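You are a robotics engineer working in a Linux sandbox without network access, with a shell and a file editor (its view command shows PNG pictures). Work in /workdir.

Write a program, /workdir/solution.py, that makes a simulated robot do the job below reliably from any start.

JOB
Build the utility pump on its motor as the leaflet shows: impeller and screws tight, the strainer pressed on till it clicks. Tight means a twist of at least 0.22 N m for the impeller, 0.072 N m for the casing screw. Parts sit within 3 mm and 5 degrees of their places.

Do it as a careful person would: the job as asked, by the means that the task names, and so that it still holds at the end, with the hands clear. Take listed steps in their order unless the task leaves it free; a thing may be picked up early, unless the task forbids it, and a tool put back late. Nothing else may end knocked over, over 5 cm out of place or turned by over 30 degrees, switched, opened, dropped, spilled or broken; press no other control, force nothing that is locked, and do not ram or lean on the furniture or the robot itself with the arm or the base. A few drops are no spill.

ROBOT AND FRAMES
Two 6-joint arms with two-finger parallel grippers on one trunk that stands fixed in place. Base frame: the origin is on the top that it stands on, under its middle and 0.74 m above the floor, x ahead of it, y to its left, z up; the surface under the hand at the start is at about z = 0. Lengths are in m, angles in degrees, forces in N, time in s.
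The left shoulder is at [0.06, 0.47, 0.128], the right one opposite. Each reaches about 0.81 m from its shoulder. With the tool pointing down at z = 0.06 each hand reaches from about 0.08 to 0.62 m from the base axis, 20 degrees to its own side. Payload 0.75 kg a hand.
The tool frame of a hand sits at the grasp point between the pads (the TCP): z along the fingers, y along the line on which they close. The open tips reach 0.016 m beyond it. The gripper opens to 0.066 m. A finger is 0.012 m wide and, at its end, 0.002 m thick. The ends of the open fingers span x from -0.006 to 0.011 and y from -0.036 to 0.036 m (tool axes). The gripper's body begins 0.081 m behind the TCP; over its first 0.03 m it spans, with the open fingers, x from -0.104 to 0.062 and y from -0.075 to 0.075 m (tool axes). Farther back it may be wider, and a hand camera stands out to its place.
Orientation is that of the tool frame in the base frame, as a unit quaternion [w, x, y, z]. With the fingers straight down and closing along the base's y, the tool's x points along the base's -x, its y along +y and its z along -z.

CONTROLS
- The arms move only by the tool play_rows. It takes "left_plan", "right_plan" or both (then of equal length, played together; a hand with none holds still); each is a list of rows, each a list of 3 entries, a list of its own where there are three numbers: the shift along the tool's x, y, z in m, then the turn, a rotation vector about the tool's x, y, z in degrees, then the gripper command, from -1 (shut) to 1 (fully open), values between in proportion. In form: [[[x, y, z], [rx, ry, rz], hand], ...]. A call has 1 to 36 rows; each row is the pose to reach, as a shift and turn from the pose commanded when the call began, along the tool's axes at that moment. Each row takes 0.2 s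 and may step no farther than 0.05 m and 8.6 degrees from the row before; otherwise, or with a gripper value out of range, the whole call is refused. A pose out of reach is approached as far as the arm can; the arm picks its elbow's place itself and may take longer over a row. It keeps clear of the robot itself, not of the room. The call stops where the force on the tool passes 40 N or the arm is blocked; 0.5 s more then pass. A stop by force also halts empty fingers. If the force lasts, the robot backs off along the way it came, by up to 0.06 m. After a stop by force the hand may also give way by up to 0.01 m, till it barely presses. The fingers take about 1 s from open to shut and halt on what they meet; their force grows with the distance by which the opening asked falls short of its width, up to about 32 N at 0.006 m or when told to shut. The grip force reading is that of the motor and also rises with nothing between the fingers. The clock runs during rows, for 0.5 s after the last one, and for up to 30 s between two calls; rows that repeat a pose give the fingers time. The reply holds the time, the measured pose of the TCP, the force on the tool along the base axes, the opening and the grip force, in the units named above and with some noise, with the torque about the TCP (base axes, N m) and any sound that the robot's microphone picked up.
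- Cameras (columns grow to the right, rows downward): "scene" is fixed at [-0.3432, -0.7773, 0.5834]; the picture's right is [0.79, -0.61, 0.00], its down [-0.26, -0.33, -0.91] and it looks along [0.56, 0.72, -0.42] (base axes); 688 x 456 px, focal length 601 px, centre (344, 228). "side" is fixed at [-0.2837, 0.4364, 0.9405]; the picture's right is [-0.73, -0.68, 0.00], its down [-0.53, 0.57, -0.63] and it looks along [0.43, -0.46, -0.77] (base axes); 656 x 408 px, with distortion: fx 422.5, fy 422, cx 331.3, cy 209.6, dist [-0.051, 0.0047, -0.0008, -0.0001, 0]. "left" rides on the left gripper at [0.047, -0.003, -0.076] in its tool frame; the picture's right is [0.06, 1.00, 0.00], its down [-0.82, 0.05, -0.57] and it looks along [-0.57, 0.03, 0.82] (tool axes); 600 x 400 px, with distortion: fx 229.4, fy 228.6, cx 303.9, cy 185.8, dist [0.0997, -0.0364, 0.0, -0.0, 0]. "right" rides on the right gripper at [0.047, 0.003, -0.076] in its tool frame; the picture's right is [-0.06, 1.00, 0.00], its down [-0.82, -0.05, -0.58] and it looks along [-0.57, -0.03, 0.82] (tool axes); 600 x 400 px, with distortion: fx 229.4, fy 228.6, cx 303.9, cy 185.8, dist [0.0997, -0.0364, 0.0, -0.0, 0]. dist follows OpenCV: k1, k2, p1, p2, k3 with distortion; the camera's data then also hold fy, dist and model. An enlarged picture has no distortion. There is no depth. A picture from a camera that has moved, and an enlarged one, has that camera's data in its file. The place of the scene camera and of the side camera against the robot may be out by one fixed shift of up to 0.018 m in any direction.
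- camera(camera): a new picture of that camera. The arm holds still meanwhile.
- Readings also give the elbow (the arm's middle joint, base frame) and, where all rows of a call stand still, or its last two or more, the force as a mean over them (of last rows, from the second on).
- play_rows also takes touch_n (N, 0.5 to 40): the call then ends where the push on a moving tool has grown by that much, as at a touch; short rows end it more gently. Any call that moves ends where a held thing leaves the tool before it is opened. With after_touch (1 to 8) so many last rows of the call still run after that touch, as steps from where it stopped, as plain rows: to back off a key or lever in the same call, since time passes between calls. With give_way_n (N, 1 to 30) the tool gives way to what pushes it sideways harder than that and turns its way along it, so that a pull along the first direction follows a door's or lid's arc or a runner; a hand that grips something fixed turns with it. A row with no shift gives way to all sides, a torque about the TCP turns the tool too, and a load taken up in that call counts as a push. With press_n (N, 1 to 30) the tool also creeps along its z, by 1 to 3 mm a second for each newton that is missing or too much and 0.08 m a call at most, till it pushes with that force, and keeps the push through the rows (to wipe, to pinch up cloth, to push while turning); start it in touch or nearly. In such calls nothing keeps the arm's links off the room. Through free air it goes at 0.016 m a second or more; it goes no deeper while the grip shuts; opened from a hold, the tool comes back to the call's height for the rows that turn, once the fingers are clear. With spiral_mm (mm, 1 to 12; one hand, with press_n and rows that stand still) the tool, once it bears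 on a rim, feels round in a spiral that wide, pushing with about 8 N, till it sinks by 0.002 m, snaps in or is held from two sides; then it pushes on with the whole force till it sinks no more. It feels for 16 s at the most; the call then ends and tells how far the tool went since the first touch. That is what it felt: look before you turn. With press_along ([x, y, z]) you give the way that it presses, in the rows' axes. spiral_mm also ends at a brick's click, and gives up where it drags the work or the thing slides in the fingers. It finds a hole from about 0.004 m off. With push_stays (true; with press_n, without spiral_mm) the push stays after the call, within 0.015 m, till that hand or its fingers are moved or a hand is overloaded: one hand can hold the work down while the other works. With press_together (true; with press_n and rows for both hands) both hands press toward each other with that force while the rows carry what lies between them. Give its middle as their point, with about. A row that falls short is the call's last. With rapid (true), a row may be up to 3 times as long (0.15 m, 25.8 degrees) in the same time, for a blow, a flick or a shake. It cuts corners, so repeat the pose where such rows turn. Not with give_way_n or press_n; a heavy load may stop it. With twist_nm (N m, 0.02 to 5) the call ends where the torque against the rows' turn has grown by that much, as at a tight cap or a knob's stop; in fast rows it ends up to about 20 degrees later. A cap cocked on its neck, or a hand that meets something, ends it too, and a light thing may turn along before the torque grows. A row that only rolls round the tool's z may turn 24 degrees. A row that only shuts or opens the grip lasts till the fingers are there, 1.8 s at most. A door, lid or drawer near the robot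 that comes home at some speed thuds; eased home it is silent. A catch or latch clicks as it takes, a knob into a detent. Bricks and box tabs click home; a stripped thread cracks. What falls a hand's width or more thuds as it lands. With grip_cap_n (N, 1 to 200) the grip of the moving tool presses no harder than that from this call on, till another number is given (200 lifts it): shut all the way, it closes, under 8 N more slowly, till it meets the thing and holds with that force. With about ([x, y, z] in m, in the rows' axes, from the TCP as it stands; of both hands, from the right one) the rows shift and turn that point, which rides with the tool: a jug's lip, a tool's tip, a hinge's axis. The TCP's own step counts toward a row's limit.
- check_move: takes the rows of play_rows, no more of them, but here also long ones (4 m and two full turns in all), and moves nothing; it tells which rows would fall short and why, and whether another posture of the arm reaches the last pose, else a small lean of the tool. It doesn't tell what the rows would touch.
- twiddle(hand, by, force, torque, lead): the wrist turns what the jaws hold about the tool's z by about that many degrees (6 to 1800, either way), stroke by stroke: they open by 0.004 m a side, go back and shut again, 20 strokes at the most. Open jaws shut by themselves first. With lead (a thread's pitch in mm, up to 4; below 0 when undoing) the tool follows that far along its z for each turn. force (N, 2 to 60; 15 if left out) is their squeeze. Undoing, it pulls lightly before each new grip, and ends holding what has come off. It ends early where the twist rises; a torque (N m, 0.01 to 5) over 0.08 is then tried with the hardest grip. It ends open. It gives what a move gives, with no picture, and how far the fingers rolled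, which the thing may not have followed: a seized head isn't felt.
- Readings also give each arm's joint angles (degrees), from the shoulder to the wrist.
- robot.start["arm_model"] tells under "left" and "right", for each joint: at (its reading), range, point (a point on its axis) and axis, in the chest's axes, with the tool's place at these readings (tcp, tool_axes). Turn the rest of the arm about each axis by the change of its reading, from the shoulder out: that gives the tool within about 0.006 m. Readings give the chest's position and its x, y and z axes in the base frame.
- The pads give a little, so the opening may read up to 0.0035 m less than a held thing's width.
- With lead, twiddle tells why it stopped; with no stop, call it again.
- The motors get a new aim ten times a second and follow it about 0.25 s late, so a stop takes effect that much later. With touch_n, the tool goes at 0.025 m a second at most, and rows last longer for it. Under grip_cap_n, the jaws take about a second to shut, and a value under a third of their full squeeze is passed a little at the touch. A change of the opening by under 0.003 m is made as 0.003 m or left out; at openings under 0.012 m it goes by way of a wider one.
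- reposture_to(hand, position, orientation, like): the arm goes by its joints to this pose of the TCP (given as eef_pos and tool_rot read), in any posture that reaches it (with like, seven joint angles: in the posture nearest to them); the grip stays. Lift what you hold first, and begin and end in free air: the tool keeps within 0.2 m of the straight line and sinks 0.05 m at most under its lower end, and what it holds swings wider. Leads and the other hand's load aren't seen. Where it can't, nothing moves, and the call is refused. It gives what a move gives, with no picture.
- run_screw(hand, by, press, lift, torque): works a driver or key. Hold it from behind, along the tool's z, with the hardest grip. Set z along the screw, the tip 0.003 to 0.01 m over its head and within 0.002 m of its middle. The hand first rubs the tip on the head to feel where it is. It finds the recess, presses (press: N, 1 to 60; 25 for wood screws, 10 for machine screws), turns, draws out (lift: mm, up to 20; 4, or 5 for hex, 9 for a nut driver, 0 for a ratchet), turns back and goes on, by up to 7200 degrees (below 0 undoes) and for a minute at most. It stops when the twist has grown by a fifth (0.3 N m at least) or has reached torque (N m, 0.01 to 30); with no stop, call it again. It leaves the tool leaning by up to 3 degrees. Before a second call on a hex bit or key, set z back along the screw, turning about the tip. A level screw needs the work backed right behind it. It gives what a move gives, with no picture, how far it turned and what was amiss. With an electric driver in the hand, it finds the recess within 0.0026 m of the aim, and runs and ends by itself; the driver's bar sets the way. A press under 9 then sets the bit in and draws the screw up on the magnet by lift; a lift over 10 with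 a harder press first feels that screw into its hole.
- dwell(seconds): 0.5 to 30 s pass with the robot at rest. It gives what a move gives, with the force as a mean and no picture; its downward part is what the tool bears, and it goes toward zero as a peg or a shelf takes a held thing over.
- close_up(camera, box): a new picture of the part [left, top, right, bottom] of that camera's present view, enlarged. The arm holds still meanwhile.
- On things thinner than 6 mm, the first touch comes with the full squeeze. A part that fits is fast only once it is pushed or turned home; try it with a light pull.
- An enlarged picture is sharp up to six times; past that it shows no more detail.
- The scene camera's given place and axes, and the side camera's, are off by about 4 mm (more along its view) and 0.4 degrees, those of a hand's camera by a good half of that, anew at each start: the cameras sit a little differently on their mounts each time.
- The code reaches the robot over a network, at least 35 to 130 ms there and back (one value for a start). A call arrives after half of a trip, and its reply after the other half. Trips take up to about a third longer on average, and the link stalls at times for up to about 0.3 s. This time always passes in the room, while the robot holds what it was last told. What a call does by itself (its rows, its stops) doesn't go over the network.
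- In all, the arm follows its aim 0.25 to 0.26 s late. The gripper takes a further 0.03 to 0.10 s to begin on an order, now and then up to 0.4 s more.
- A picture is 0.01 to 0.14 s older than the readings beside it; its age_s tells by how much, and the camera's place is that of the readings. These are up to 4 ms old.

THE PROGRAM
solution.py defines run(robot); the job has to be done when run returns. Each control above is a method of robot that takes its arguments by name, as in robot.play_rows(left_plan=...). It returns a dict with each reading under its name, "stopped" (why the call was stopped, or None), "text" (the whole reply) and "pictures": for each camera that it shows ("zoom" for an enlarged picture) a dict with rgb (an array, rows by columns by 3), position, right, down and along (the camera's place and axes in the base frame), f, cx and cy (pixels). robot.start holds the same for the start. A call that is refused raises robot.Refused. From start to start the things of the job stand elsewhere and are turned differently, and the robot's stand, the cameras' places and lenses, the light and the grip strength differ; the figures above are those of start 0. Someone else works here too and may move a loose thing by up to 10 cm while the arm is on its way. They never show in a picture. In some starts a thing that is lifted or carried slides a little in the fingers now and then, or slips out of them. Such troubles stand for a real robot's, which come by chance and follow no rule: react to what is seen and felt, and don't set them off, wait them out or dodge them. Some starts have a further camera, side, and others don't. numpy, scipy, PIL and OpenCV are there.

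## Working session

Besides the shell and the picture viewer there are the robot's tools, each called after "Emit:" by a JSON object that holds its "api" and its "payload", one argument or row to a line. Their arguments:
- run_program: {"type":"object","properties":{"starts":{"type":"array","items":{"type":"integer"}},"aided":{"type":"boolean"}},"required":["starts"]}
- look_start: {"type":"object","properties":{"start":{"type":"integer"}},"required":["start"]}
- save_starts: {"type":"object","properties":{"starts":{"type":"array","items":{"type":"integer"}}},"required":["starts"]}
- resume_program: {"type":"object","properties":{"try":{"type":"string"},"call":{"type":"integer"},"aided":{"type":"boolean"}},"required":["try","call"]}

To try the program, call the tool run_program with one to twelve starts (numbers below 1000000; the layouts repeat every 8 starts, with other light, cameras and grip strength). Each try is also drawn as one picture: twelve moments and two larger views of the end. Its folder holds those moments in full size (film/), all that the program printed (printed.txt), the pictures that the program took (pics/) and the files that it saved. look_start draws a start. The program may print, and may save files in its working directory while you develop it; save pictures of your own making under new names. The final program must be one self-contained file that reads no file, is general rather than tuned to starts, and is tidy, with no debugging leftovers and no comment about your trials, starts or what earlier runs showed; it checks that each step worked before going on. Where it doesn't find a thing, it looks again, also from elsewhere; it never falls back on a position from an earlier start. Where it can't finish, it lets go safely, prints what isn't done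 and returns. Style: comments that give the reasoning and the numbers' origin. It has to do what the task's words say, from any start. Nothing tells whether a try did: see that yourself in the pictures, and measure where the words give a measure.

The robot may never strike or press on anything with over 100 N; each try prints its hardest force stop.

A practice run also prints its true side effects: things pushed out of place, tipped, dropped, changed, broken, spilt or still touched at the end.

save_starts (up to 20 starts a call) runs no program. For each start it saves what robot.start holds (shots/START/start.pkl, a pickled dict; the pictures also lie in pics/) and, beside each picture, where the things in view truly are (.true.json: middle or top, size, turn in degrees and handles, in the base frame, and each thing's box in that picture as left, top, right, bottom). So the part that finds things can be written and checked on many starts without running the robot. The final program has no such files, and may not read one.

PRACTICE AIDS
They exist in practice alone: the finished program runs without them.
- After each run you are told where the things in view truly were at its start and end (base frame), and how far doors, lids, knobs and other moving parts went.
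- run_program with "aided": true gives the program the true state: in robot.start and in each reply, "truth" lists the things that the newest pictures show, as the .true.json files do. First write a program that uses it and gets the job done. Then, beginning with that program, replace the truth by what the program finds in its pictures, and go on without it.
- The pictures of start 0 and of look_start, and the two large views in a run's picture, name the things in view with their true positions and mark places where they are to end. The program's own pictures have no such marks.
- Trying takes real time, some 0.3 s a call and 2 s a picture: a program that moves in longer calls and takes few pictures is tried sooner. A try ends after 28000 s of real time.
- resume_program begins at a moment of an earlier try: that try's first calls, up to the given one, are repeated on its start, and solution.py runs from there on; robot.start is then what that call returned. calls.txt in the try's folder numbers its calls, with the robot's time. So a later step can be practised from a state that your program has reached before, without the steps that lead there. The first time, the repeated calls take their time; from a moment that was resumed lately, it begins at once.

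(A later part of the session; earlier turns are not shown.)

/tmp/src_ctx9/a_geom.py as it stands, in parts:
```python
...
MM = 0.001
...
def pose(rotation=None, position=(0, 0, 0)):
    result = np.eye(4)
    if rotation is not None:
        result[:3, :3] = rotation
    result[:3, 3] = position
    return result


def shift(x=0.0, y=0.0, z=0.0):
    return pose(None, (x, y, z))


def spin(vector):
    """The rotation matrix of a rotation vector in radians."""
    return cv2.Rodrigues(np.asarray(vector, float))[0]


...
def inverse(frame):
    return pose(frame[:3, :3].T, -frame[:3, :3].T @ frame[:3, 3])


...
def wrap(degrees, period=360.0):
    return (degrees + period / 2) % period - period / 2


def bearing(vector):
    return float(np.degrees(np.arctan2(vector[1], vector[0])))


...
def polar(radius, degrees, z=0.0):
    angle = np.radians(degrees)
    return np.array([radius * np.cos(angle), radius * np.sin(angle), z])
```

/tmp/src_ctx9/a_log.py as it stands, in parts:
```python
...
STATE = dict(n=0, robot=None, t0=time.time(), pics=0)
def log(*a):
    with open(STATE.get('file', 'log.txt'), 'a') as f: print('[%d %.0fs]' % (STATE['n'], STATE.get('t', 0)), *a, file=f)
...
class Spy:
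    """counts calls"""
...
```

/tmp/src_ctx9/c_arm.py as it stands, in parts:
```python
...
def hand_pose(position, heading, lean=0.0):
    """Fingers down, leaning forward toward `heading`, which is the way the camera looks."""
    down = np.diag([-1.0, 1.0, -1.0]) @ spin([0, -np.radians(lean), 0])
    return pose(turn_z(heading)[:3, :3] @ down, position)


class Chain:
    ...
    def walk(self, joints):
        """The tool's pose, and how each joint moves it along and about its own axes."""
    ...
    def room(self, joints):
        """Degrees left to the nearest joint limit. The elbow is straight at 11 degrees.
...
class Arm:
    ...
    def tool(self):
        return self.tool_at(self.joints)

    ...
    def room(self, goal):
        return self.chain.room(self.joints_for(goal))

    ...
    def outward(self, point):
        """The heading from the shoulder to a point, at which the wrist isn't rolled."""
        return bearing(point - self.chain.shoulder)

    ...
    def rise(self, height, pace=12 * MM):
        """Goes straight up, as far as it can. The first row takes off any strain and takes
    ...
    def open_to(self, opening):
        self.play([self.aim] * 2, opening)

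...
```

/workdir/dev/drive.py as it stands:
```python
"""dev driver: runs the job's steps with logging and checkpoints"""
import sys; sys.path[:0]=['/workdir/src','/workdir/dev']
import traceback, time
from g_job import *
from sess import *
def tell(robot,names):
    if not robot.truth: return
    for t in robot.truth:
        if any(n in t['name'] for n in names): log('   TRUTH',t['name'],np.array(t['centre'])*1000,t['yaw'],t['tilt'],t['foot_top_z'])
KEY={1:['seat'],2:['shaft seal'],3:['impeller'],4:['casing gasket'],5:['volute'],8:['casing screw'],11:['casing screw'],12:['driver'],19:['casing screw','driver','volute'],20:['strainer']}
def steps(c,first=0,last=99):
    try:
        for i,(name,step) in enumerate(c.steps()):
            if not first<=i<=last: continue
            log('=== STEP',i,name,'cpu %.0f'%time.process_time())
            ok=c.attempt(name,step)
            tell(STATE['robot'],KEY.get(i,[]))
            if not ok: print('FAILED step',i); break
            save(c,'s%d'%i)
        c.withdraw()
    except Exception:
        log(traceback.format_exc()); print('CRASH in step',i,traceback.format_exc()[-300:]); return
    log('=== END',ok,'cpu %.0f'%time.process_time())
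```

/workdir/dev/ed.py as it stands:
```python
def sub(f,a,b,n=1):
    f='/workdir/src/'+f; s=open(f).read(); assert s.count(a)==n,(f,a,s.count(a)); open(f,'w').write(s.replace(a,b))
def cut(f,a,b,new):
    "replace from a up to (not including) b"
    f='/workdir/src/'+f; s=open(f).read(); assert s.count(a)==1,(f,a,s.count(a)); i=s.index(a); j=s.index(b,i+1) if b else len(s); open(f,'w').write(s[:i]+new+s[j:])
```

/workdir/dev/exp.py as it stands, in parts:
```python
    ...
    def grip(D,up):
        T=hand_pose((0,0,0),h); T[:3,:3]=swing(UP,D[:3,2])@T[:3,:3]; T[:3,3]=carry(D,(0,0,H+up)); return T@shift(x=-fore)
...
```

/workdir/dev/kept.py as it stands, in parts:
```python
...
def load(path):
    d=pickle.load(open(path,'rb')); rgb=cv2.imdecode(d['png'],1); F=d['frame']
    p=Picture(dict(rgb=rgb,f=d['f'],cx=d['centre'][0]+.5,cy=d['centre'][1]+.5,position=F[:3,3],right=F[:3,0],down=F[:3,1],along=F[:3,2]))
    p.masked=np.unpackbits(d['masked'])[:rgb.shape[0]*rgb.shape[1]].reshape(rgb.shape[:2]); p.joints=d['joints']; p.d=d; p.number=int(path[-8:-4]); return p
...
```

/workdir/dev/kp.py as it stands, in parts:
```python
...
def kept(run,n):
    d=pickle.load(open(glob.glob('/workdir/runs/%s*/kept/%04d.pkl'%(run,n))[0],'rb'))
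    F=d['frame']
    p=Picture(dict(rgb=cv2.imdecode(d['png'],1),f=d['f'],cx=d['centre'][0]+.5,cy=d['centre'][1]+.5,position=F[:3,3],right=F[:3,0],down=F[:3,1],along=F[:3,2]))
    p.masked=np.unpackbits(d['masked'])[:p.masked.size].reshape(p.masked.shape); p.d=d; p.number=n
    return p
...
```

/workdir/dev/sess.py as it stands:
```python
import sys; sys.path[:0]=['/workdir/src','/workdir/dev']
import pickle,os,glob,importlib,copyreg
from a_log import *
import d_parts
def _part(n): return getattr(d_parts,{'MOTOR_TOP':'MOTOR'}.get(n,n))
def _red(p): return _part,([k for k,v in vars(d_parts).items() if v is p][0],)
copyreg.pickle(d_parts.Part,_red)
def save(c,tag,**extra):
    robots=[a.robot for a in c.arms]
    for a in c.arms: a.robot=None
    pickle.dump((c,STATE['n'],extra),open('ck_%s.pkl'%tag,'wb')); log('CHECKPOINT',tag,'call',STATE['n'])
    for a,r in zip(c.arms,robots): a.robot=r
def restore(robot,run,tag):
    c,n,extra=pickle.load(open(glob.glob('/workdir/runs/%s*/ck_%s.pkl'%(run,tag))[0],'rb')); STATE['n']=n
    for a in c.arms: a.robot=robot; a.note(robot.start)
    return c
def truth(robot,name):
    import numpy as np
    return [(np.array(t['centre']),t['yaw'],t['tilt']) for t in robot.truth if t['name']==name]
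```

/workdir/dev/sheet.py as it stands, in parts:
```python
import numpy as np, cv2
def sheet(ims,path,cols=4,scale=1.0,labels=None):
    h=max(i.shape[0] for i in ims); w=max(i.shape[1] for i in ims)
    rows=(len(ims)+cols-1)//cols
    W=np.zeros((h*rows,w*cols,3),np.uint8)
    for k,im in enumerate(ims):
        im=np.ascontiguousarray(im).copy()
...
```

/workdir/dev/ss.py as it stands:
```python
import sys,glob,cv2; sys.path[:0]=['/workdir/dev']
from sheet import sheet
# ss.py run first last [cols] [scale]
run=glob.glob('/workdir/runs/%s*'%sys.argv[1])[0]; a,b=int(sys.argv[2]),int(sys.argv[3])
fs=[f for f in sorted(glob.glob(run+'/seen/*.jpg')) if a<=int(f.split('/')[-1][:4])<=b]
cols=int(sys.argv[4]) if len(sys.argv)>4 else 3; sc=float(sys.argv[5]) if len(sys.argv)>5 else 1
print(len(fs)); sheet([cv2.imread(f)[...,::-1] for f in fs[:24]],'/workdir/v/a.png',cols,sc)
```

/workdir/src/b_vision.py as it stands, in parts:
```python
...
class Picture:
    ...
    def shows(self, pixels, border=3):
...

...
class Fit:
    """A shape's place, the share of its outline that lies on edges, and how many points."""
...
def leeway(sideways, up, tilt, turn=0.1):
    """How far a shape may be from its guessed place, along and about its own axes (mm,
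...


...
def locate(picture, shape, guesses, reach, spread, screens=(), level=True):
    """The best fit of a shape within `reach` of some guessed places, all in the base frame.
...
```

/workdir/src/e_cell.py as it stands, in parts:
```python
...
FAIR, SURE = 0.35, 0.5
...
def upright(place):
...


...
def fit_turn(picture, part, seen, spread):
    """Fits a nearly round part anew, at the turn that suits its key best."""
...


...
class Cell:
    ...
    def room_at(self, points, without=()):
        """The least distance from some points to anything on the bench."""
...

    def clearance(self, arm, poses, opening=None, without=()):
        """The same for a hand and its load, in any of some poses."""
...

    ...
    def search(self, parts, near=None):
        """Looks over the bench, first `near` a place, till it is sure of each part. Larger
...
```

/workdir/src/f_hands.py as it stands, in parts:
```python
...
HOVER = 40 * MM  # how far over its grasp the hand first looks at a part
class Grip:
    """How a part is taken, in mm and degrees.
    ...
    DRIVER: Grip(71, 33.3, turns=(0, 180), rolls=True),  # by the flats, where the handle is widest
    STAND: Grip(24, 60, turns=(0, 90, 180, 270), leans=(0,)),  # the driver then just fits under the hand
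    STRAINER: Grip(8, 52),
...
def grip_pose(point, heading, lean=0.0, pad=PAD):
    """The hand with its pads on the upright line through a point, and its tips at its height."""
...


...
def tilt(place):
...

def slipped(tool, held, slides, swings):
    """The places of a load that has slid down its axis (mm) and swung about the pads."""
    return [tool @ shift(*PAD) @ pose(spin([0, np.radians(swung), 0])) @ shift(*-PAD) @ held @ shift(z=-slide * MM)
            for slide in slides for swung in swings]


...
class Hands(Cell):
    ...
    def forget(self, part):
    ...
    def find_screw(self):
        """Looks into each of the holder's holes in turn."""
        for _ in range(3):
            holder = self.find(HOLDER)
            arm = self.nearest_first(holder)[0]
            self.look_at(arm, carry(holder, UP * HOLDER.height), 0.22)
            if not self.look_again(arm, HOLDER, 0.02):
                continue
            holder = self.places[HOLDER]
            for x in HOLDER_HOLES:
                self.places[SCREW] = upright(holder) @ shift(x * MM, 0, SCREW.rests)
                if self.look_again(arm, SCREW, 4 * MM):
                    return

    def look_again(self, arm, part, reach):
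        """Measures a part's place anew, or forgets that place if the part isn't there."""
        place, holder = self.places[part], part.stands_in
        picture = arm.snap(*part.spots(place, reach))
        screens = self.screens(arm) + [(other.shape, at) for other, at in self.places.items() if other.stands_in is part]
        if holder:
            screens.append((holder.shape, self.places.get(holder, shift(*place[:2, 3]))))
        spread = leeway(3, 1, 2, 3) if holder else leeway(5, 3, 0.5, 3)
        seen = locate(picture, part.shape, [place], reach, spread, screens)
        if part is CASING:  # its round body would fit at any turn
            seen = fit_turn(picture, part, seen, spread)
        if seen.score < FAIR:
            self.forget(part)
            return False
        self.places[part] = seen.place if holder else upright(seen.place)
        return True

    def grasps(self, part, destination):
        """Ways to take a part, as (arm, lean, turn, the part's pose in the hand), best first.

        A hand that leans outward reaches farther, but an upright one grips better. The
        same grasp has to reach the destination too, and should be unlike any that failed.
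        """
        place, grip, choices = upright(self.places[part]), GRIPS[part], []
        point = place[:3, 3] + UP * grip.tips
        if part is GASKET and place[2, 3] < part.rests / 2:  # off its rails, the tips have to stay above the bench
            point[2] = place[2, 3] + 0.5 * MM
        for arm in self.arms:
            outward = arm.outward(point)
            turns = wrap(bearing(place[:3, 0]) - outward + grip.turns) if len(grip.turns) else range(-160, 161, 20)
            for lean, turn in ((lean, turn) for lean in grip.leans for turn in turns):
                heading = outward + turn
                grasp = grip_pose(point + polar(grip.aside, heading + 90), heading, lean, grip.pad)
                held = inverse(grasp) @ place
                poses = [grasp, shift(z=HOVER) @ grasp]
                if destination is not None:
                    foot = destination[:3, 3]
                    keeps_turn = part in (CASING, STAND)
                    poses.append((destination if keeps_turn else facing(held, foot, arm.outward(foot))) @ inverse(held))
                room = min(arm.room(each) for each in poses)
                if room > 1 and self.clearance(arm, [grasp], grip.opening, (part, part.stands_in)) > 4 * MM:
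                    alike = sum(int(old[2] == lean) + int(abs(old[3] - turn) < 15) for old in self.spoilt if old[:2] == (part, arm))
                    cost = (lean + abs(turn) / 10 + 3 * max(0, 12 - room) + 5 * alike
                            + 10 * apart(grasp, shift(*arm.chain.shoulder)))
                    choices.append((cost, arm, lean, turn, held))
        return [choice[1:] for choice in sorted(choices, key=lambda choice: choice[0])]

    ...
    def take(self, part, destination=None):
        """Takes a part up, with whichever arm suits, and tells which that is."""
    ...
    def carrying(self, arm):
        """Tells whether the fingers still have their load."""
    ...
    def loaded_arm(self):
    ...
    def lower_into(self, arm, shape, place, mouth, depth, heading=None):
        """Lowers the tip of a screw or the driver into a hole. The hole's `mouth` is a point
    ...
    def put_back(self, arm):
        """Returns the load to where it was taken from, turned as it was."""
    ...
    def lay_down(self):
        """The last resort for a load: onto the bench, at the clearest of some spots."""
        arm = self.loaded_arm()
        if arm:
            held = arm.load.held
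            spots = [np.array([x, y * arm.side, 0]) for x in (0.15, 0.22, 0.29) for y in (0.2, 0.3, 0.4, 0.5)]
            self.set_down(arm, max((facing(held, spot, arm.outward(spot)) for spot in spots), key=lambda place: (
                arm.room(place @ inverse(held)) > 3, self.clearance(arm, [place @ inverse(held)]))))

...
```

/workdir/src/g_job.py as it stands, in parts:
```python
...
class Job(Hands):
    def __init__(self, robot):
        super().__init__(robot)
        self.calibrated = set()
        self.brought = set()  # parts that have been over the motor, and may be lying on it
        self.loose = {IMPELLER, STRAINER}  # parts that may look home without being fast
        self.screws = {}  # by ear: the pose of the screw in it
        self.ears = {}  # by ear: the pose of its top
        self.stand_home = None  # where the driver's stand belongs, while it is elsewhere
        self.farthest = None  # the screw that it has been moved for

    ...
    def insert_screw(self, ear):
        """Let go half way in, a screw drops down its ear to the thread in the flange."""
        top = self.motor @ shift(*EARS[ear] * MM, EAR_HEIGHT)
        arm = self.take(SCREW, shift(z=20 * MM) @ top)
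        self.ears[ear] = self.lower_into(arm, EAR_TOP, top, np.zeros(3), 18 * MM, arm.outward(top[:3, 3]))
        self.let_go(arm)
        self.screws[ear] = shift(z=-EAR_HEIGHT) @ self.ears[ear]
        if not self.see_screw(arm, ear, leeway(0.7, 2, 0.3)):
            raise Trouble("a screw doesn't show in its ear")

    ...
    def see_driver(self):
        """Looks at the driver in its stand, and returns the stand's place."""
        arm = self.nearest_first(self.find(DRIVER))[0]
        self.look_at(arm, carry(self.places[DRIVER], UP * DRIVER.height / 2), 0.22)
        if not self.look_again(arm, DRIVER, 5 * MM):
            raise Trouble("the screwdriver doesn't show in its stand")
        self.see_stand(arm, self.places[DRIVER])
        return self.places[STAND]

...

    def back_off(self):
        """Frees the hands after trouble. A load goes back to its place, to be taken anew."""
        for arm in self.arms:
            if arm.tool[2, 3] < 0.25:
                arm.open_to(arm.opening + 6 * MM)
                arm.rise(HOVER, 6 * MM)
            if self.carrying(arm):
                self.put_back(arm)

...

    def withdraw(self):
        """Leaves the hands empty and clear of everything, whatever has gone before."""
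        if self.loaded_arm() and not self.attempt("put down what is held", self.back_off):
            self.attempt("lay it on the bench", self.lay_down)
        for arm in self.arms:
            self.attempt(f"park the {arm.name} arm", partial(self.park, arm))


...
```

```bash
cd /workdir; cat > /tmp/t1.py <<'E'
import sys; sys.path[:0]=['/workdir/src','/workdir/dev']
from drive import *
STATE['file']='/tmp/log.txt'
c,n,_=pickle.load(open('/workdir/runs/056_start42/ck_s18.pkl','rb'))
for a in c.arms: a.load=None
print({p.name:(v[:3,3]/MM).round(0).tolist()+[round(bearing(v[:3,0]))] for p,v in c.places.items()}); print(c.stand_home[:3,3]/MM,bearing(c.stand_home[:3,0]))
place=upright(c.places[STAND]); c.places[DRIVER]=shift(z=.005)@place
dest=shift(*c.stand_home[:2,3]-place[:2,3])@place
g=GRIPS[STAND]; point=place[:3,3]+UP*g.tips
for arm in c.arms:
    o=arm.outward(point)
    for turn in wrap(bearing(place[:3,0])-o+g.turns):
        grasp=grip_pose(point,o+turn,0,g.pad); held=inverse(grasp)@place
        print(arm.name,round(turn),[round(arm.room(e)) for e in (grasp,shift(z=HOVER)@grasp,dest@inverse(held))], round(c.clearance(arm,[grasp],g.opening,(STAND,None))/MM,1), round(c.clearance(arm,[grasp],g.opening,(STAND,DRIVER))/MM,1))
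E
python3 /tmp/t1.py
```

```text
{'motor': [110.0, 75.0, 100.0, 0], 'screw holder': [15.0, -136.0, -2.0, -58], 'strainer': [140.0, -337.0, -1.0, 0], "driver's stand": [160.0, -59.0, -2.0, 88]}
[  28.67 -301.52   -1.04] 87.85474193459545
left 167 [8, 8, -180] -34.3 -34.3
left -103 [28, 30, -180] -18.8 -18.8
left -13 [27, 28, -180] -2.6 -2.6
left 77 [28, 29, -180] -19.1 -19.1
right 12 [49, 52, 27] -34.3 -34.3
right 102 [50, 53, 26] -18.8 -18.8
right -168 [7, 7, 7] -2.6 -2.6
right -78 [49, 53, 26] -19.1 -19.1
```

```bash
cd /workdir; python3 - <<'E'
import json,glob
for s in range(8):
    seen={}
    for f in glob.glob(f'shots/{s}/**/*.true.json',recursive=True):
        d=json.load(open(f))
        for t in (d if isinstance(d,list) else d.get('things',[])): seen.setdefault(t['name'],t)
    if s==0: print(list(seen), [ (k,v) for k,v in seen.items() if 'leaf' in k or 'easel' in k])
    print(s,' | '.join('%s %d %d %s'%(k.split()[-1][:6],*[1000*x for x in (t.get('centre') or t.get('top'))[:2]],t.get('yaw')) for k,t in sorted(seen.items()) if any(w in k for w in ('leaf','holder','motor','volute','strainer','easel'))))
E
grep -h "STOPPED" -B2 runs/056_start42/log.txt | cut -c1-200; ls shots/2 shots/2/pics
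```

```text
['seal seat', 'shaft seal', 'casing gasket', 'volute casing', 'impeller', 'casing screw', 'inlet strainer', 'leaflet', 'gasket rest', 'stubby screwdriver', 'driver holder'] [('leaflet', {'name': 'leaflet', 'centre': [0.408, 0.125, 0.133], 'size': [0.42, 0.193, 0.265], 'yaw': -85.0, 'tilt': 0, 'foot_top_z': [0.0, 0.265], 'box': [135, 108, 297, 305]})]
0 holder 40 -302 -73.0 | strain 256 -388 -78.0 | leafle 408 125 -85.0 | casing 290 -226 -85.0
1 holder 20 -313 -109.0 | strain 196 -399 -112.0 | casing 189 -217 -84.0
2 holder 27 -302 -93.0 | strain 139 -339 -66.0 | leafle 393 154 -90.0 | casing 175 -173 -73.0
3 holder 64 -312 -118.0 | strain 194 -350 -104.0 | casing 230 -197 -76.0
4 holder 65 -312 -83.0 | strain 189 -363 -59.0 | leafle 492 158 -105.0 | casing 294 -206 -81.0
5 holder 243 464 95.0 | strain 175 374 74.0 | holder 251 161 121.0 | casing 16 265 106.0
6 holder 39 -315 -89.0 | strain 204 -348 -83.0 | leafle 490 -71 -79.0 | casing 233 -204 -71.0
7 holder 52 -287 -87.0 | strain 228 -396 -61.0 | leafle 476 140 -79.0 | casing 281 -207 -89.0
[875 1177s] bit at [ 0.09  1.06 -5.19] [0.1 1.5 0.4] roll -140
[878 1196s] play_rows ['stopped in row 18 (left hand): the torque grew by the amount asked; the commanded pose is now the measured one']
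[878 1196s] STOPPED [  0.38  -0.42  -0.1    0.24   0.24 -66.37] [-1.7  2.3 -1.9]
--
[904 1253s] bit at [ 0.39  0.5  -5.51] [0.3 3.3 9.9] roll -140
[906 1265s] play_rows ['stopped in row 27 (left hand): the torque grew by the amount asked; the commanded pose is now the measured one']
[906 1265s] STOPPED [ -0.04   0.37   0.28   0.2   -0.14 -43.16] [0.5 1.7 0.1]
--
[927 1308s] bit at [-0.3   1.19 -3.97] [1.7 1.3 2.2] roll -140
[930 1326s] play_rows ['stopped in row 19 (left hand): the torque grew by the amount asked; the commanded pose is now the measured one']
[930 1326s] STOPPED [  0.39  -0.56  -0.21   0.11   0.5  -59.17] [ 0.9 -6.5  3.4]
--
[943 1348s] bit at [ 0.19  1.04 -4.44] [ 3.6 -6.8  7.7] roll -140
[945 1352s] play_rows ['stopped in row 9 (left hand): the torque grew by the amount asked; the commanded pose is now the measured one']
[945 1352s] STOPPED [   0.23   -0.59    0.04    0.12    0.48 -116.83] [-1.4  2.6 -0.9]
--
[957 1366s] bit at [ 0.24  0.68 -4.9 ] [1.7 1.  9.5] roll -140
[959 1370s] play_rows ['stopped in row 6 (left hand): the torque grew by the amount asked; the commanded pose is now the measured one']
[959 1370s] STOPPED [   0.14    0.09    0.41    0.09    0.09 -124.82] [ 1.1 -0.1 -0.5]
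--
[971 1384s] bit at [ 0.52  0.63 -4.49] [ 1.8 -6.3  5.5] roll -140
[973 1389s] play_rows ['stopped in row 10 (left hand): the torque grew by the amount asked; the commanded pose is now the measured one']
[973 1389s] STOPPED [   0.27   -0.49   -0.36    0.04    0.69 -106.79] [ 0.5 -5.8  4.5]
shots/2:
pics
start.pkl

shots/2/pics:
000_left.json
000_left.png
000_left.true.json
000_right.json
000_right.png
000_right.true.json
000_scene.json
000_scene.png
000_scene.true.json
000_side.json
000_side.png
000_side.true.json
```

```bash
cd /workdir; grep -v "locate\|calibration\|  land" runs/055_start50/log.txt | awk '/approach screw /{f=1} f' | cut -c1-200 | head -40; echo; grep -v "calibration\|  land" runs/055_start53/log.txt | awk '/approach screw /{f=1} f' | cut -c1-140 | head -30
```

```text
[480 433s] approach screw right lean 0 turn 39
[487 440s] shut 7.8 [-0.33  0.56  1.16] [0.76 2.8  4.34]
[489 443s] held screw 0.73 [ 3.22 -0.69 55.95] [0.65 0.93] open 7.8
[496 447s] identify screw holder 0.33 355 [  16.38 -133.97   -8.08] 122
[497 447s] identify screw holder 0.23 179 [363.41 -31.83  -0.06] 0
[501 451s] identify screw holder 0.24 189 [ -57.72 -413.6     1.34] -180
[505 456s] identify screw holder 0.22 387 [ -18.63 -156.95   -1.09] 123
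[511 464s] identify screw holder 0.22 342 [316.5   22.81  -0.36] 90
[512 464s] identify screw holder 0.14 378 [-42.73  13.22   1.73] 0
[516 467s] identify screw holder 0.23 453 [267.04 172.09  -0.49] 90
[517 467s] identify screw holder 0.30 414 [317.04 218.87  -5.32] 90
[521 470s] identify screw holder 0.27 402 [405.58 350.06  -2.08] 0
[522 470s] identify screw holder 0.16 474 [313.29  61.46   2.45] 90
[526 473s] identify screw holder 0.28 319 [142.08 489.14  -2.3 ] 90
[527 473s] identify screw holder 0.51 350 [-65.17 430.17 -12.73] 99
[528 473s] identify screw holder 0.25 480 [387.55 223.72  -1.07] -90
[534 481s] identify screw holder 0.29 405 [407.86 -37.76   0.68] 0
[535 481s] identify screw holder 0.57 231 [  13.12 -134.51   -4.66] 123
[536 481s] identify screw holder 0.23 420 [-35.3    0.23   7.77] -179
[540 485s] identify screw holder 0.66 350 [  14.93 -134.59   -1.94] -57
[547 490s] identify screw holder 0.21 189 [359.39 -31.97   0.44] 0
[548 490s] identify screw holder 0.40 357 [  16.84 -134.1    -9.2 ] 123
[560 507s] identify screw holder 0.22 346 [316.14  23.28   1.47] 90
[564 509s] identify screw holder 0.28 414 [317.32 218.51  -5.55] 90
[565 509s] identify screw holder 0.25 376 [369.91 -90.71  -0.34] 135
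[566 509s] identify screw holder 0.17 422 [144.13 154.74  -1.53] -180
[570 513s] identify screw holder 0.27 402 [403.02 350.19   0.43] 0
[574 516s] identify screw holder 0.29 324 [141.93 490.23  -2.8 ] 90
[575 516s] identify screw holder 0.52 354 [-65.38 430.23 -13.05] 99
[576 516s] identify screw holder 0.25 471 [387.31 221.95  -1.44] -90
[582 524s] identify screw holder 0.30 405 [408.06 -37.68   0.78] 0
[583 524s] identify screw holder 0.23 420 [-35.5   -0.15   7.02] -179
[584 524s] identify screw holder 0.58 229 [  13.2  -134.77   -5.22] 123
[588 528s] identify screw holder 0.66 362 [  14.66 -134.75   -1.79] -57
[592 530s] identify screw holder 0.26 361 [ -36.45 -394.07   -0.  ] -180
[596 533s] identify screw holder 0.34 378 [ -25.09 -433.74   -0.46] 81
[597 533s] identify screw holder 0.34 293 [ 420.76 -547.67    0.25] 0
[598 533s] identify screw holder 0.30 406 [ 149.99 -466.89   -2.94] 90
[604 542s] identify screw holder 0.23 400 [406.36 354.27   0.98] 0
[605 542s] identify screw holder 0.27 243 [-27.95 458.58  -0.24] 109

[269 251s] approach screw left lean 0 turn -2
[270 251s]     locate 0.65 333 [2.17 0.13 3.35] [ 0.08 -0.44 -0.  ]
[275 258s]     locate 0.66 360 [-0.33  0.04  0.57] [-0.07  0.33 -0.  ]
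[279 262s] shut 8.0 [0.26 0.08 1.04] [ 1.17 -0.33  5.03]
[281 265s]     locate 0.41 641 [-0.26  0.07 -0.14] [0.18 0.34 0.  ]
[281 265s]     locate 0.62 644 [ 4.95 -0.01 -2.02] [ 0.12 -6.27 -2.82]
[281 265s] held screw 0.62 [ 1.42  0.09 55.34] [ 2.53 -0.17] open 8.0
[284 267s]     locate 0.80 144 [ 0.82 -0.57  0.13] [ 0.04 -0.08  0.01]
[287 268s]     locate 0.61 561 [-0.06 -0.01 -0.05] [-0.01  0.04 -3.  ]
[287 268s]     locate 0.62 554 [ 5.92  0.78 -3.2 ] [ 1.11 -8.04 -0.03]
[287 268s] held screw 0.61 [ 1.36  0.09 55.39] [ 2.57 -0.17] open 8.0
[287 268s]     locate 0.71 172 [-0.05 -0.03  0.14] [-0.08  0.74 -0.19]
[287 268s] line up [-1.69 -0.73 40.91]
[289 271s]     locate 0.63 601 [ 0.03 -0.01 -0.05] [-0.   -0.06 -3.34]
[289 271s]     locate 0.63 601 [ 5.94  1.16 -2.65] [ 1.76 -7.81 -3.26]
[289 271s] held screw 0.63 [ 1.39  0.11 55.44] [ 2.51 -0.18] open 8.0
[289 271s]     locate 0.52 153 [ 0.53 -0.57  0.09] [-0.12  0.64 -0.52]
[289 271s] line up [-0.58 -0.27 15.75]
[292 275s]     locate 0.70 616 [ 0.02  0.02 -0.06] [ 0.04 -0.04  2.51]
[292 275s]     locate 0.69 622 [ 5.99  0.9  -2.64] [ 1.05 -7.94  2.2 ]
[292 275s] held screw 0.70 [ 1.41  0.09 55.5 ] [ 2.46 -0.15] open 8.0
[292 275s]     locate 0.38 154 [-0.13 -0.42  0.03] [-0.04  0.17 -0.48]
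[292 275s] line up [-0.15 -0.06  5.82]
[295 278s]     locate 0.62 470 [ 0.51  0.06 -0.13] [ 0.09 -0.69 -2.81]
[295 278s]     locate 0.63 468 [ 5.88  1.17 -3.  ] [ 1.59 -7.88 -0.02]
[295 278s] held screw 0.62 [ 1.92  0.11 55.65] [ 1.77 -0.18] open 8.0
[295 278s] lowered [-0.51  0.1  -5.57] 0.6 [ 2.2 -1.6  4.6]
[299 283s]    TRUTH casing screw [273. 126.  29.] 130.0 4 [0.004, 0.053]
[299 283s]    TRUTH casing screw [251. 161.  29.] 121.0 0 [0.004, 0.053]
[299 283s]    TRUTH casing screw [230. 195.  29.] 121.0 0 [0.004, 0.053]
```

```bash
cd /workdir; grep -n "TROUBLE" runs/055_start48/log.txt | head -3 | cut -c1-120; grep -v "calibration" runs/055_start48/log.txt | grep -B22 -A14 -m1 "TROUBLE.*show in the fingers" | cut -c1-150
```

```text
188:[185 158s] TROUBLE cycle the screwdriver doesn't show in the fingers as it should
191:[259 234s] TROUBLE cycle the screwdriver is nowhere to be seen
192:[330 306s] TROUBLE cycle the screwdriver is nowhere to be seen
[159 133s]   land [ 0.04  0.53 -0.88] 0.18 [ 0.13 -0.15 -0.36 -0.12 -0.15  0.1 ] [1.6 0.8 2.4]
[160 135s]   land [ 0.76 -0.92 -1.15] 0.44 [ 0.18 -0.12 -0.43 -0.14 -0.    0.15] [0.6 0.7 2.6]
[161 137s]   land [ 0.19 -0.47 -0.02] 0.26 [ 0.15  0.02 -0.59 -0.04  0.03  0.34] [1.2 0.4 4. ]
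[162 137s]     locate 0.61 236 [ 0.03 -0.03  0.02] [-0.02 -0.02 -0.02]
[162 137s] held screwdriver 0.61 [-1.32 -0.32 85.05] [0.34 0.29] open 33.3
[162 137s]     locate 0.69 150 [-0.07  0.14  0.02] [ 0.06  0.04 -0.03]
[162 137s] line up [ 0.31 -0.54  5.98]
[165 139s]     locate 0.64 214 [-0.01 -0.04 -0.02] [-0.02  0.01  0.02]
[165 139s] held screwdriver 0.64 [-1.31 -0.36 85.07] [0.33 0.32] open 33.3
[165 139s] lowered [-0.01 -0.82 -5.62] 0.4 [1.7 0.2 2.4]
[172 145s]     locate 0.69 210 [-1.48 -0.85  1.56] [ 0.5  -0.43  0.45]
[173 145s]     locate 0.75 370 [-0.24  0.11 -1.88] [-0.12  0.31 16.69]
[173 145s]    TRUTH stubby screwdriver [  38. -300.   54.] 106.0 82 [0.005, 0.104]
[175 147s] approach screwdriver right lean 0 turn -20
[176 147s]     locate 0.62 179 [ 0.78  0.4  -0.51] [ 0.25 -0.11 -0.1 ]
[177 149s]   land [-1.39 -0.06 -0.05] 0.49 [ 0.15  0.02 -0.59 -0.04  0.03  0.34] [3.1 0.3 2. ]
[178 151s]   land [0.23 0.06 0.1 ] 0.41 [-0.02  0.05 -0.61 -0.13  0.09 -0.07] [1.9 0.5 4. ]
[179 151s]     locate 0.65 197 [ 0.    0.26 -0.96] [ 0.12 -0.02  0.17]
[182 154s] shut 33.3 [0.03 0.72 0.28] [1.82 1.14 3.9 ]
[183 154s]     locate 0.79 270 [ 0.13 -0.16 -0.55] [-0.06 -0.12 16.57]
[185 158s]     locate 0.08 237 [-0.69 -0.25 -0.68] [-0.17  0.69 -0.31]
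[185 158s]     locate 0.19 171 [ 6.29  1.35 -4.19] [ 1.36 -7.72  3.65]
[185 158s] TROUBLE cycle the screwdriver doesn't show in the fingers as it should
[186 159s] play_rows ['stopped in row 1 (right hand): the held thing left the tool; the commanded pose is now the measured one']
[186 159s] STOPPED [-0.29  0.22 -0.24  0.17  0.04 -0.36] [-0.9  -1.41  5.13]
[259 234s] TROUBLE cycle the screwdriver is nowhere to be seen
[330 306s] TROUBLE cycle the screwdriver is nowhere to be seen
[401 379s] TROUBLE cycle the screwdriver is nowhere to be seen
[472 452s] TROUBLE cycle the screwdriver is nowhere to be seen
[475 456s]     locate 0.56 453 [ 5.63  0.57 -0.08] [ 0.67 -0.98  0.05]
[476 456s]     locate 0.65 227 [-1.57 -0.79  3.36] [-0.11  0.11  0.03]
[478 459s] approach screw right lean 0 turn -3
[479 459s]     locate 0.62 335 [-0.23  0.06  1.24] [ 0.18 -0.1  -0.  ]
[480 461s]   land [ 0.64 -1.61 -1.35] 0.22 [0. 0. 0. 0. 0. 0.] [1.7 0.8 4.4]
[481 463s]   land [ 0.42 -0.5  -2.07] 0.38 [ 0.24  0.19 -0.36 -0.2   0.13  0.22] [ 1.5 -2.   2.3]
[482 465s]   land [ 0.83 -1.15 -0.75] 0.17 [ 0.18  0.05 -0.39 -0.03  0.13  0.02] [1.2 2.2 2.1]
[483 466s]   land [-0.09 -0.45 -0.39] 0.48 [ 0.23  0.17 -0.57  0.03  0.22 -0.04] [ 0.9 -0.8  3.5]
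```

```bash
cd /workdir; python3 dev/ss.py 055_start48 179 185 4 0.5; grep -A3 "^18[0-6] " runs/055_start48/moves.txt | head -8 | cut -c1-200
```

```text
4
180 right 3 99.869 -33.140 145.683 0.860 63.139 -20.474 100.089 -33.299 145.952 0.742 63.218 -20.177 0.0549 2.4 0.3 3.1 -0.14 0.01 0.09
181 right 1 99.869 -32.934 145.974 0.857 62.643 -20.467 100.158 -33.203 146.194 0.755 62.717 -20.118 0.0549 2.9 0.7 4.0 -0.14 0.03 0.07
182 right 2 99.869 -32.934 145.974 0.857 62.643 -20.467 100.117 -32.952 146.217 0.723 62.769 -20.048 0.0333 1.82 1.14 3.9 -0.24 0.03 0.11
184 right 14 100.093 -37.860 137.736 0.652 74.368 -20.298 100.304 -37.405 138.826 0.595 74.359 -19.791 0.0342 -0.9 0.3 -4.8 0.08 0.11 -0.04
186 right 2 100.093 -37.860 137.736 0.652 74.368 -20.298 100.382 -38.083 137.979 0.478 74.331 -19.935 0.0000 -0.9 -1.41 5.13 0.02 -0.08 -0.11
187 right 8 100.359 -39.828 129.860 0.378 82.815 -20.184 100.312 -39.755 130.409 0.382 82.752 -20.026 0.0000 0.6 -0.9 -5.1 0.09 -0.03 0.01
190 right 6 99.885 -38.815 101.804 1.648 114.845 -1.431 100.264 -39.009 102.906 1.309 114.598 -1.784 0.0660 -0.6 -2.7 -7.2 0.12 -0.07 0.13
193 right 10 84.759 -35.183 104.341 1.501 108.652 -77.074 84.648 -35.144 104.383 1.525 108.829 -76.907 0.0660 -1.6 -0.1 0.6 0.12 0.06 -0.11
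```

View /workdir/v/a.png

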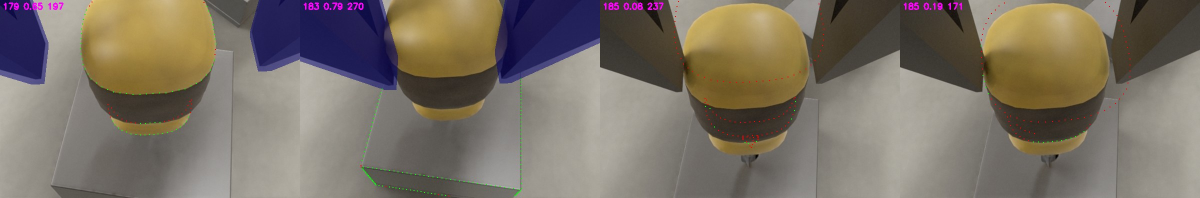

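```bash
cd /workdir; cat > /tmp/t1.py <<'E'
import sys; sys.path[:0]=['/workdir/src','/workdir/dev']
from drive import *
STATE['file']='/tmp/log.txt'
c,n,_=pickle.load(open('/workdir/runs/056_start42/ck_s18.pkl','rb'))
for a in c.arms: a.load=None
other,arm=c.arms
home=c.stand_home; g=GRIPS[STAND]
for bulk in (83,68):
  CASING.bulk=bulk*MM
  rows=[]
  for x in np.arange(0.0,0.32,0.02):
    for y in np.arange(-0.14,0.02,0.01):
        spot=np.array([x,y,0]); place=shift(*spot[:2]-home[:2,3])@home
        e=min(arm.room(hand_pose(spot + UP * 0.09, arm.outward(spot))),other.room(hand_pose(spot + UP * 0.15, other.outward(spot))))
        if e<3 or c.room_at(STAND.foot+spot,(STAND,DRIVER))<0.006: continue
        best=max((c.clearance(arm,[gr:=grip_pose(spot+UP*g.tips,bearing(home[:3,0])+t)],g.opening,(STAND,DRIVER)),t) for t in (0,90,-90))
        if best[0]>0.004: rows.append('%.2f %.2f e%d c%d t%d'%(x,y,e,best[0]*1000,best[1]))
  print(bulk,rows)
E
python3 /tmp/t1.py
```

```text
83 ['0.06 -0.08 e8 c5 t-90', '0.08 -0.08 e8 c4 t-90', '0.26 -0.04 e10 c7 t-90', '0.28 -0.04 e3 c24 t-90', '0.28 -0.03 e11 c21 t-90', '0.28 -0.02 e17 c18 t-90', '0.28 -0.01 e22 c16 t-90', '0.28 0.00 e26 c15 t-90', '0.28 0.01 e30 c15 t-90', '0.30 -0.03 e4 c40 t-90', '0.30 -0.02 e11 c38 t-90', '0.30 -0.01 e17 c36 t-90', '0.30 0.00 e22 c35 t-90', '0.30 0.01 e26 c35 t-90']
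68 ['0.06 -0.08 e8 c19 t-90', '0.06 -0.07 e15 c10 t-90', '0.08 -0.08 e8 c19 t90', '0.08 -0.07 e15 c9 t-90', '0.10 -0.08 e7 c15 t-90', '0.10 -0.07 e14 c8 t-90', '0.12 -0.08 e5 c15 t90', '0.12 -0.07 e13 c8 t-90', '0.14 -0.08 e3 c15 t-90', '0.14 -0.07 e11 c7 t90', '0.16 -0.07 e9 c6 t90', '0.18 -0.07 e5 c5 t90', '0.22 -0.06 e5 c6 t-90', '0.24 -0.05 e8 c11 t-90', '0.26 -0.04 e10 c22 t-90', '0.26 -0.03 e16 c17 t-90', '0.26 -0.02 e21 c14 t-90', '0.28 -0.04 e3 c39 t-90', '0.28 -0.03 e11 c36 t-90', '0.28 -0.02 e17 c33 t-90', '0.28 -0.01 e22 c31 t-90', '0.28 0.00 e26 c29 t-90', '0.28 0.01 e30 c30 t-90', '0.30 -0.03 e4 c55 t-90', '0.30 -0.02 e11 c53 t-90', '0.30 -0.01 e17 c51 t-90', '0.30 0.00 e22 c49 t-90', '0.30 0.01 e26 c50 t-90']
```

```bash
cd /workdir; cp -r src /tmp/src_ctx10; cat dev/ed.py; cat dev/kp.py; python3 - <<'E'
import sys; sys.path[:0]=['/workdir/dev']
from ed import *
sub('f_hands.py','''    STAND: Grip(24, 60, turns=(0, 90, 180, 270), leans=(0,)),  # the driver then just fits under the hand''',
'''    STAND: Grip(24, 60, turns=(0, 90, 180, 270)),  # the driver then just fits under the hand''')
sub('f_hands.py','''                room = min(arm.room(each) for each in poses)
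                if room > 1 and self.clearance(arm, [grasp], grip.opening, (part, part.stands_in)) > 4 * MM:
''','''                room = min(arm.room(each) for each in poses)
                on_bench = poses[::2] if part is STAND else poses[:1]
                if room > 1 and self.clearance(arm, on_bench, grip.opening, (part, part.stands_in)) > 4 * MM:
''')
sub('f_hands.py','''                if self.look_again(arm, SCREW, 4 * MM):
                    return
''','''                if self.look_again(arm, SCREW, 4 * MM):
                    return
            self.forget(HOLDER)  # with no screw in it, it may be some other block
''')
sub('f_hands.py','''        spread = leeway(3, 1, 2, 3) if holder else leeway(5, 3, 0.5, 3)
''','''        spread = leeway(3, 1, 4 if part is DRIVER else 2, 3) if holder else leeway(5, 3, 0.5, 3)
''')
sub('g_job.py','''        if not self.look_again(arm, DRIVER, 5 * MM):''','''        if not self.look_again(arm, DRIVER, 20 * MM):  # it may lean by 10 degrees''')
E
cat > /tmp/t2.py <<'E'
import sys; sys.path[:0]=['/workdir/src','/workdir/dev']
from drive import *
from kp import kept
STATE['file']='/tmp/log.txt'
import b_vision; b_vision.show=lambda *a,**k:None
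c,n,_=pickle.load(open('/workdir/runs/056_start42/ck_s18.pkl','rb'))
o=[a for a in c.arms if a.load][0].load.origin
p=kept('056_start42',1000); p=p[0] if isinstance(p,tuple) else p
place=shift(*c.places[STAND][:2,3]-o[:2,3])@o
for reach,t in ((5,2),(20,2),(20,4),(5,4)):
    s=locate(p,DRIVER.shape,[place],reach*MM,leeway(3,1,t,3),[(STAND.shape,c.places[STAND])]); print(reach,t,round(s.score,2),s.place[:3,3]/MM,round(tilt(s.place),1))
E
python3 /tmp/t2.py
```

```text
def sub(f,a,b,n=1):
    f='/workdir/src/'+f; s=open(f).read(); assert s.count(a)==n,(f,a,s.count(a)); open(f,'w').write(s.replace(a,b))
def cut(f,a,b,new):
    "replace from a up to (not including) b"
    f='/workdir/src/'+f; s=open(f).read(); assert s.count(a)==1,(f,a,s.count(a)); i=s.index(a); j=s.index(b,i+1) if b else len(s); open(f,'w').write(s[:i]+new+s[j:])
import sys; sys.path[:0]=['/workdir/src','/workdir/dev']
import pickle,glob
from g_job import *
import b_vision,e_cell,f_hands,g_job,c_arm,a_log
a_log.STATE['file']='/tmp/kp.log'
for m in (b_vision,): m.show=lambda *a,**k:None
def kept(run,n):
    d=pickle.load(open(glob.glob('/workdir/runs/%s*/kept/%04d.pkl'%(run,n))[0],'rb'))
    F=d['frame']
    p=Picture(dict(rgb=cv2.imdecode(d['png'],1),f=d['f'],cx=d['centre'][0]+.5,cy=d['centre'][1]+.5,position=F[:3,3],right=F[:3,0],down=F[:3,1],along=F[:3,2]))
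    p.masked=np.unpackbits(d['masked'])[:p.masked.size].reshape(p.masked.shape); p.d=d; p.number=n
    return p
def motor_of(d):
    x,y,z,t=d['values'][36:]; return pose(spin(UP*t),(x,y,z))
5 2 0.33 [161.69 -61.95   5.5 ] 1.4
20 2 0.44 [157.57 -63.44   5.72] 2.3
20 4 0.44 [157.53 -63.44   5.76] 2.3
5 4 0.34 [161.79 -61.74   5.87] 1.3
```

```bash
cd /workdir; cat >> /tmp/t2.py <<'E'
import time
def leanings(place):
    return [place @ shift(z=0.031) @ pose(spin(polar(np.radians(by), toward))) @ shift(z=-0.031) for by in (4, 8) for toward in range(0, 360, 240 // by)]
for reach,t in ((5,2),(20,2),(5,4)):
    t0=time.time(); s=locate(p,DRIVER.shape,[place]+leanings(place),reach*MM,leeway(3,1,t,3),[(STAND.shape,c.places[STAND])]); print(reach,t,round(s.score,2),s.place[:3,3]/MM,round(tilt(s.place),1),round(time.time()-t0,1))
E
python3 /tmp/t2.py | tail -3
```

```text
5 2 0.67 [158.22 -53.2    6.99] 5.4 0.2
20 2 0.67 [158.22 -53.2    6.99] 5.4 0.2
5 4 0.67 [158.22 -53.19   6.99] 5.4 0.2
```

```bash
cd /workdir; python3 - <<'E'
import sys; sys.path[:0]=['/workdir/dev']
from ed import *
sub('f_hands.py','leeway(3, 1, 4 if part is DRIVER else 2, 3)','leeway(3, 1, 2, 3)')
sub('g_job.py','''        if not self.look_again(arm, DRIVER, 20 * MM):  # it may lean by 10 degrees''','''        if not self.look_again(arm, DRIVER, 8 * MM):''')
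sub('f_hands.py','''            seen = fit_turn(picture, part, seen, spread)
        if seen.score < FAIR:
            self.forget(part)''','''            seen = fit_turn(picture, part, seen, spread)
        if part is DRIVER and seen.score < SURE:
            seen = max(seen, locate(picture, part.shape, leanings(place), reach, spread, screens), key=Fit.merit)
        if seen.score < FAIR:
            self.forget(part)''')
sub('f_hands.py','''def slipped(tool''','''def leanings(driver):
    """The places of the driver if it leans on its stand's rim, as it may by up to 9 degrees."""
    rim = shift(z=STAND.height - DRIVER.rests)
    return [upright(driver @ rim) @ pose(spin(polar(np.radians(lean), toward))) @ inverse(rim)
            for lean, step in ((4, 60), (8, 30)) for toward in range(0, 360, step)]


def slipped(tool''')
# screws: retry in the hand
sub('g_job.py','''        arm = self.take(SCREW, shift(z=20 * MM) @ top)
        self.ears[ear] = self.lower_into(arm, EAR_TOP, top, np.zeros(3), 18 * MM, arm.outward(top[:3, 3]))
''','''        arm = self.loaded_arm() or self.take(SCREW, shift(z=20 * MM) @ top)
        heading = arm.outward(top[:3, 3]) + (0, 25, -25)[self.retry % 3]  # for another view and posture
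        self.ears[ear] = self.lower_into(arm, EAR_TOP, top, np.zeros(3), 18 * MM, heading)
''')
cut('g_job.py','    def back_off(self):','    def withdraw','''    def back_off(self, keep=None):
        """Frees the hands after trouble. A load goes back to its place, to be taken anew."""
        for arm in self.arms:
            if arm.tool[2, 3] < 0.25:
                arm.open_to(arm.opening + 6 * MM)
                arm.rise(HOVER, 6 * MM)
            if self.carrying(arm) and arm.load.part is not keep:
                self.put_back(arm)

    def attempt(self, name, step):
        for self.retry in range(6):
            self.grasp = None
            try:
                if self.retry:  # a screw is no easier to get into its holder than into its ear
                    self.back_off(SCREW if self.retry % 3 else None)
                step()
                return True
            except Trouble as trouble:
                print(f"Trying to {name}: {trouble}.")
                log("TROUBLE", name, trouble)  # BUILD-DROP
                self.spoilt += [self.grasp] if self.grasp else []
        return False

''')
sub('g_job.py','''        self.calibrated = set()
''','''        self.retry = 0  # how often the present step has failed
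        self.calibrated = set()
''')
sub('f_hands.py','''for x in (0.15, 0.22, 0.29) for y in (0.2, 0.3, 0.4, 0.5)]''','''for x in (0.1, 0.16, 0.22) for y in (0.15, 0.2, 0.25, 0.3, 0.4, 0.5)]''')
E
cat > solution.py <<'E'
import sys; sys.path[:0]=['/workdir/src','/workdir/dev']
from drive import *
def run(robot):
    robot=Spy(robot)
    if robot.start['t']>100:
        c=restore(robot,'054_start42','s11'); c.stand_home=c.farthest=None; c.retry=0
        return steps(c,12)
    c=Job(robot); steps(c)
E
sed -n 1,14p src/a_geom.py; head -3 src/b_vision.py; grep -n "BUILD-DROP" src/*.py | grep -v "log(\|import" | cut -c1-160
```

```text
from functools import partial

import cv2
import numpy as np
from scipy.spatial.transform import Rotation

MM = 0.001
UP = np.array([0.0, 0.0, 1.0])


# ---------------------------------------------------------------------------------------
# Poses are 4 x 4 matrices, lengths are in m and angles in degrees unless said otherwise.
# ---------------------------------------------------------------------------------------

from a_geom import *  # BUILD-DROP
from a_log import log, remarks, keep_picture, keep_move, show, log_screws  # BUILD-DROP

src/b_vision.py:278:    show(picture, [(shape, best.place, screens)], "%.2f %d" % (best.score, best.count))  # BUILD-DROP
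src/c_arm.py:181:        self.torque = np.array(reply[self.name + "_torque"])  # BUILD-DROP
src/c_arm.py:286:            keep_move(self, piece)  # BUILD-DROP
src/c_arm.py:475:        picture.joints = self.joints  # BUILD-DROP
src/c_arm.py:477:        keep_picture(self, picture)  # BUILD-DROP
src/g_job.py:354:            log_screws()  # BUILD-DROP
```

```bash
cd /workdir; python3 - <<'E'
import sys; sys.path[:0]=['/workdir/dev']
from ed import *
sub('g_job.py','''        for self.retry in range(6):
            self.grasp = None
            try:
                if self.retry:  # a screw is no easier to get into its holder than into its ear
                    self.back_off(SCREW if self.retry % 3 else None)
''','''        for retry in range(6):
            self.retry, self.grasp = retry, None
            try:
                if retry:  # a screw is no easier to get into its holder than into its ear
                    self.back_off(SCREW if retry % 3 else None)
''')
E
cat > src/head.txt <<'E'
"""Builds the utility pump on its motor, as its leaflet shows.

The arms' readings are some millimetres and degrees off, and the parts fit to within one
millimetre. So the hand cameras guide everything: outlines of the parts are fitted to their
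pictures, and fits of the fixed motor calibrate both arms. Each step is checked by sight,
sound or twist, and is tried again if it hasn't worked.
"""
E
cat > dev/build.py <<'E'
"""joins src/*.py into one file: python3 dev/build.py [target]"""
import re,sys,ast,collections
out=open('/workdir/src/head.txt').read()+'\n'
for f in 'a_geom b_vision c_arm d_parts e_cell f_hands g_job'.split():
    t=''.join(l for l in open('/workdir/src/%s.py'%f) if 'BUILD-DROP' not in l)
    out+=t.strip('\n')+'\n\n\n'
out=out.rstrip('\n')+'\n'
tree=ast.parse(out)
names=collections.Counter(re.findall(r'[A-Za-z_]\w*',out))
for n in ast.walk(tree):
    if isinstance(n,(ast.FunctionDef,ast.ClassDef)) and names[n.name]<2 and not n.name.startswith('__') and n.name!='run': print('unused',n.name)
    if isinstance(n,ast.Name) and isinstance(n.ctx,ast.Store) and names[n.id]<2 and n.id!='_': print('unused',n.id)
    if isinstance(n,ast.Attribute) and isinstance(n.ctx,ast.Store) and names[n.attr]<2: print('unused attr',n.attr)
for w in ('log','show','keep_picture','keep_move','STATE','truth'):
    if re.search(r'(?<![\w.])%s\('%w,out): print('leftover',w)
print(len(out.split('\n')),'lines; longest',max(map(len,out.split('\n'))))
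open(sys.argv[1] if len(sys.argv)>1 else '/tmp/built.py','w').write(out)
E
python3 dev/build.py && python3 -c "import sys; sys.path.insert(0,'/tmp'); import built"
cat > dev/stub.py <<'E'
import sys; sys.path[:0]=['/workdir/src','/workdir/dev']
from drive import *
def run(robot):
    robot=Spy(robot); c=Job(robot); steps(c)
E
cp dev/stub.py solution.py
```

```text
2155 lines; longest 132
```

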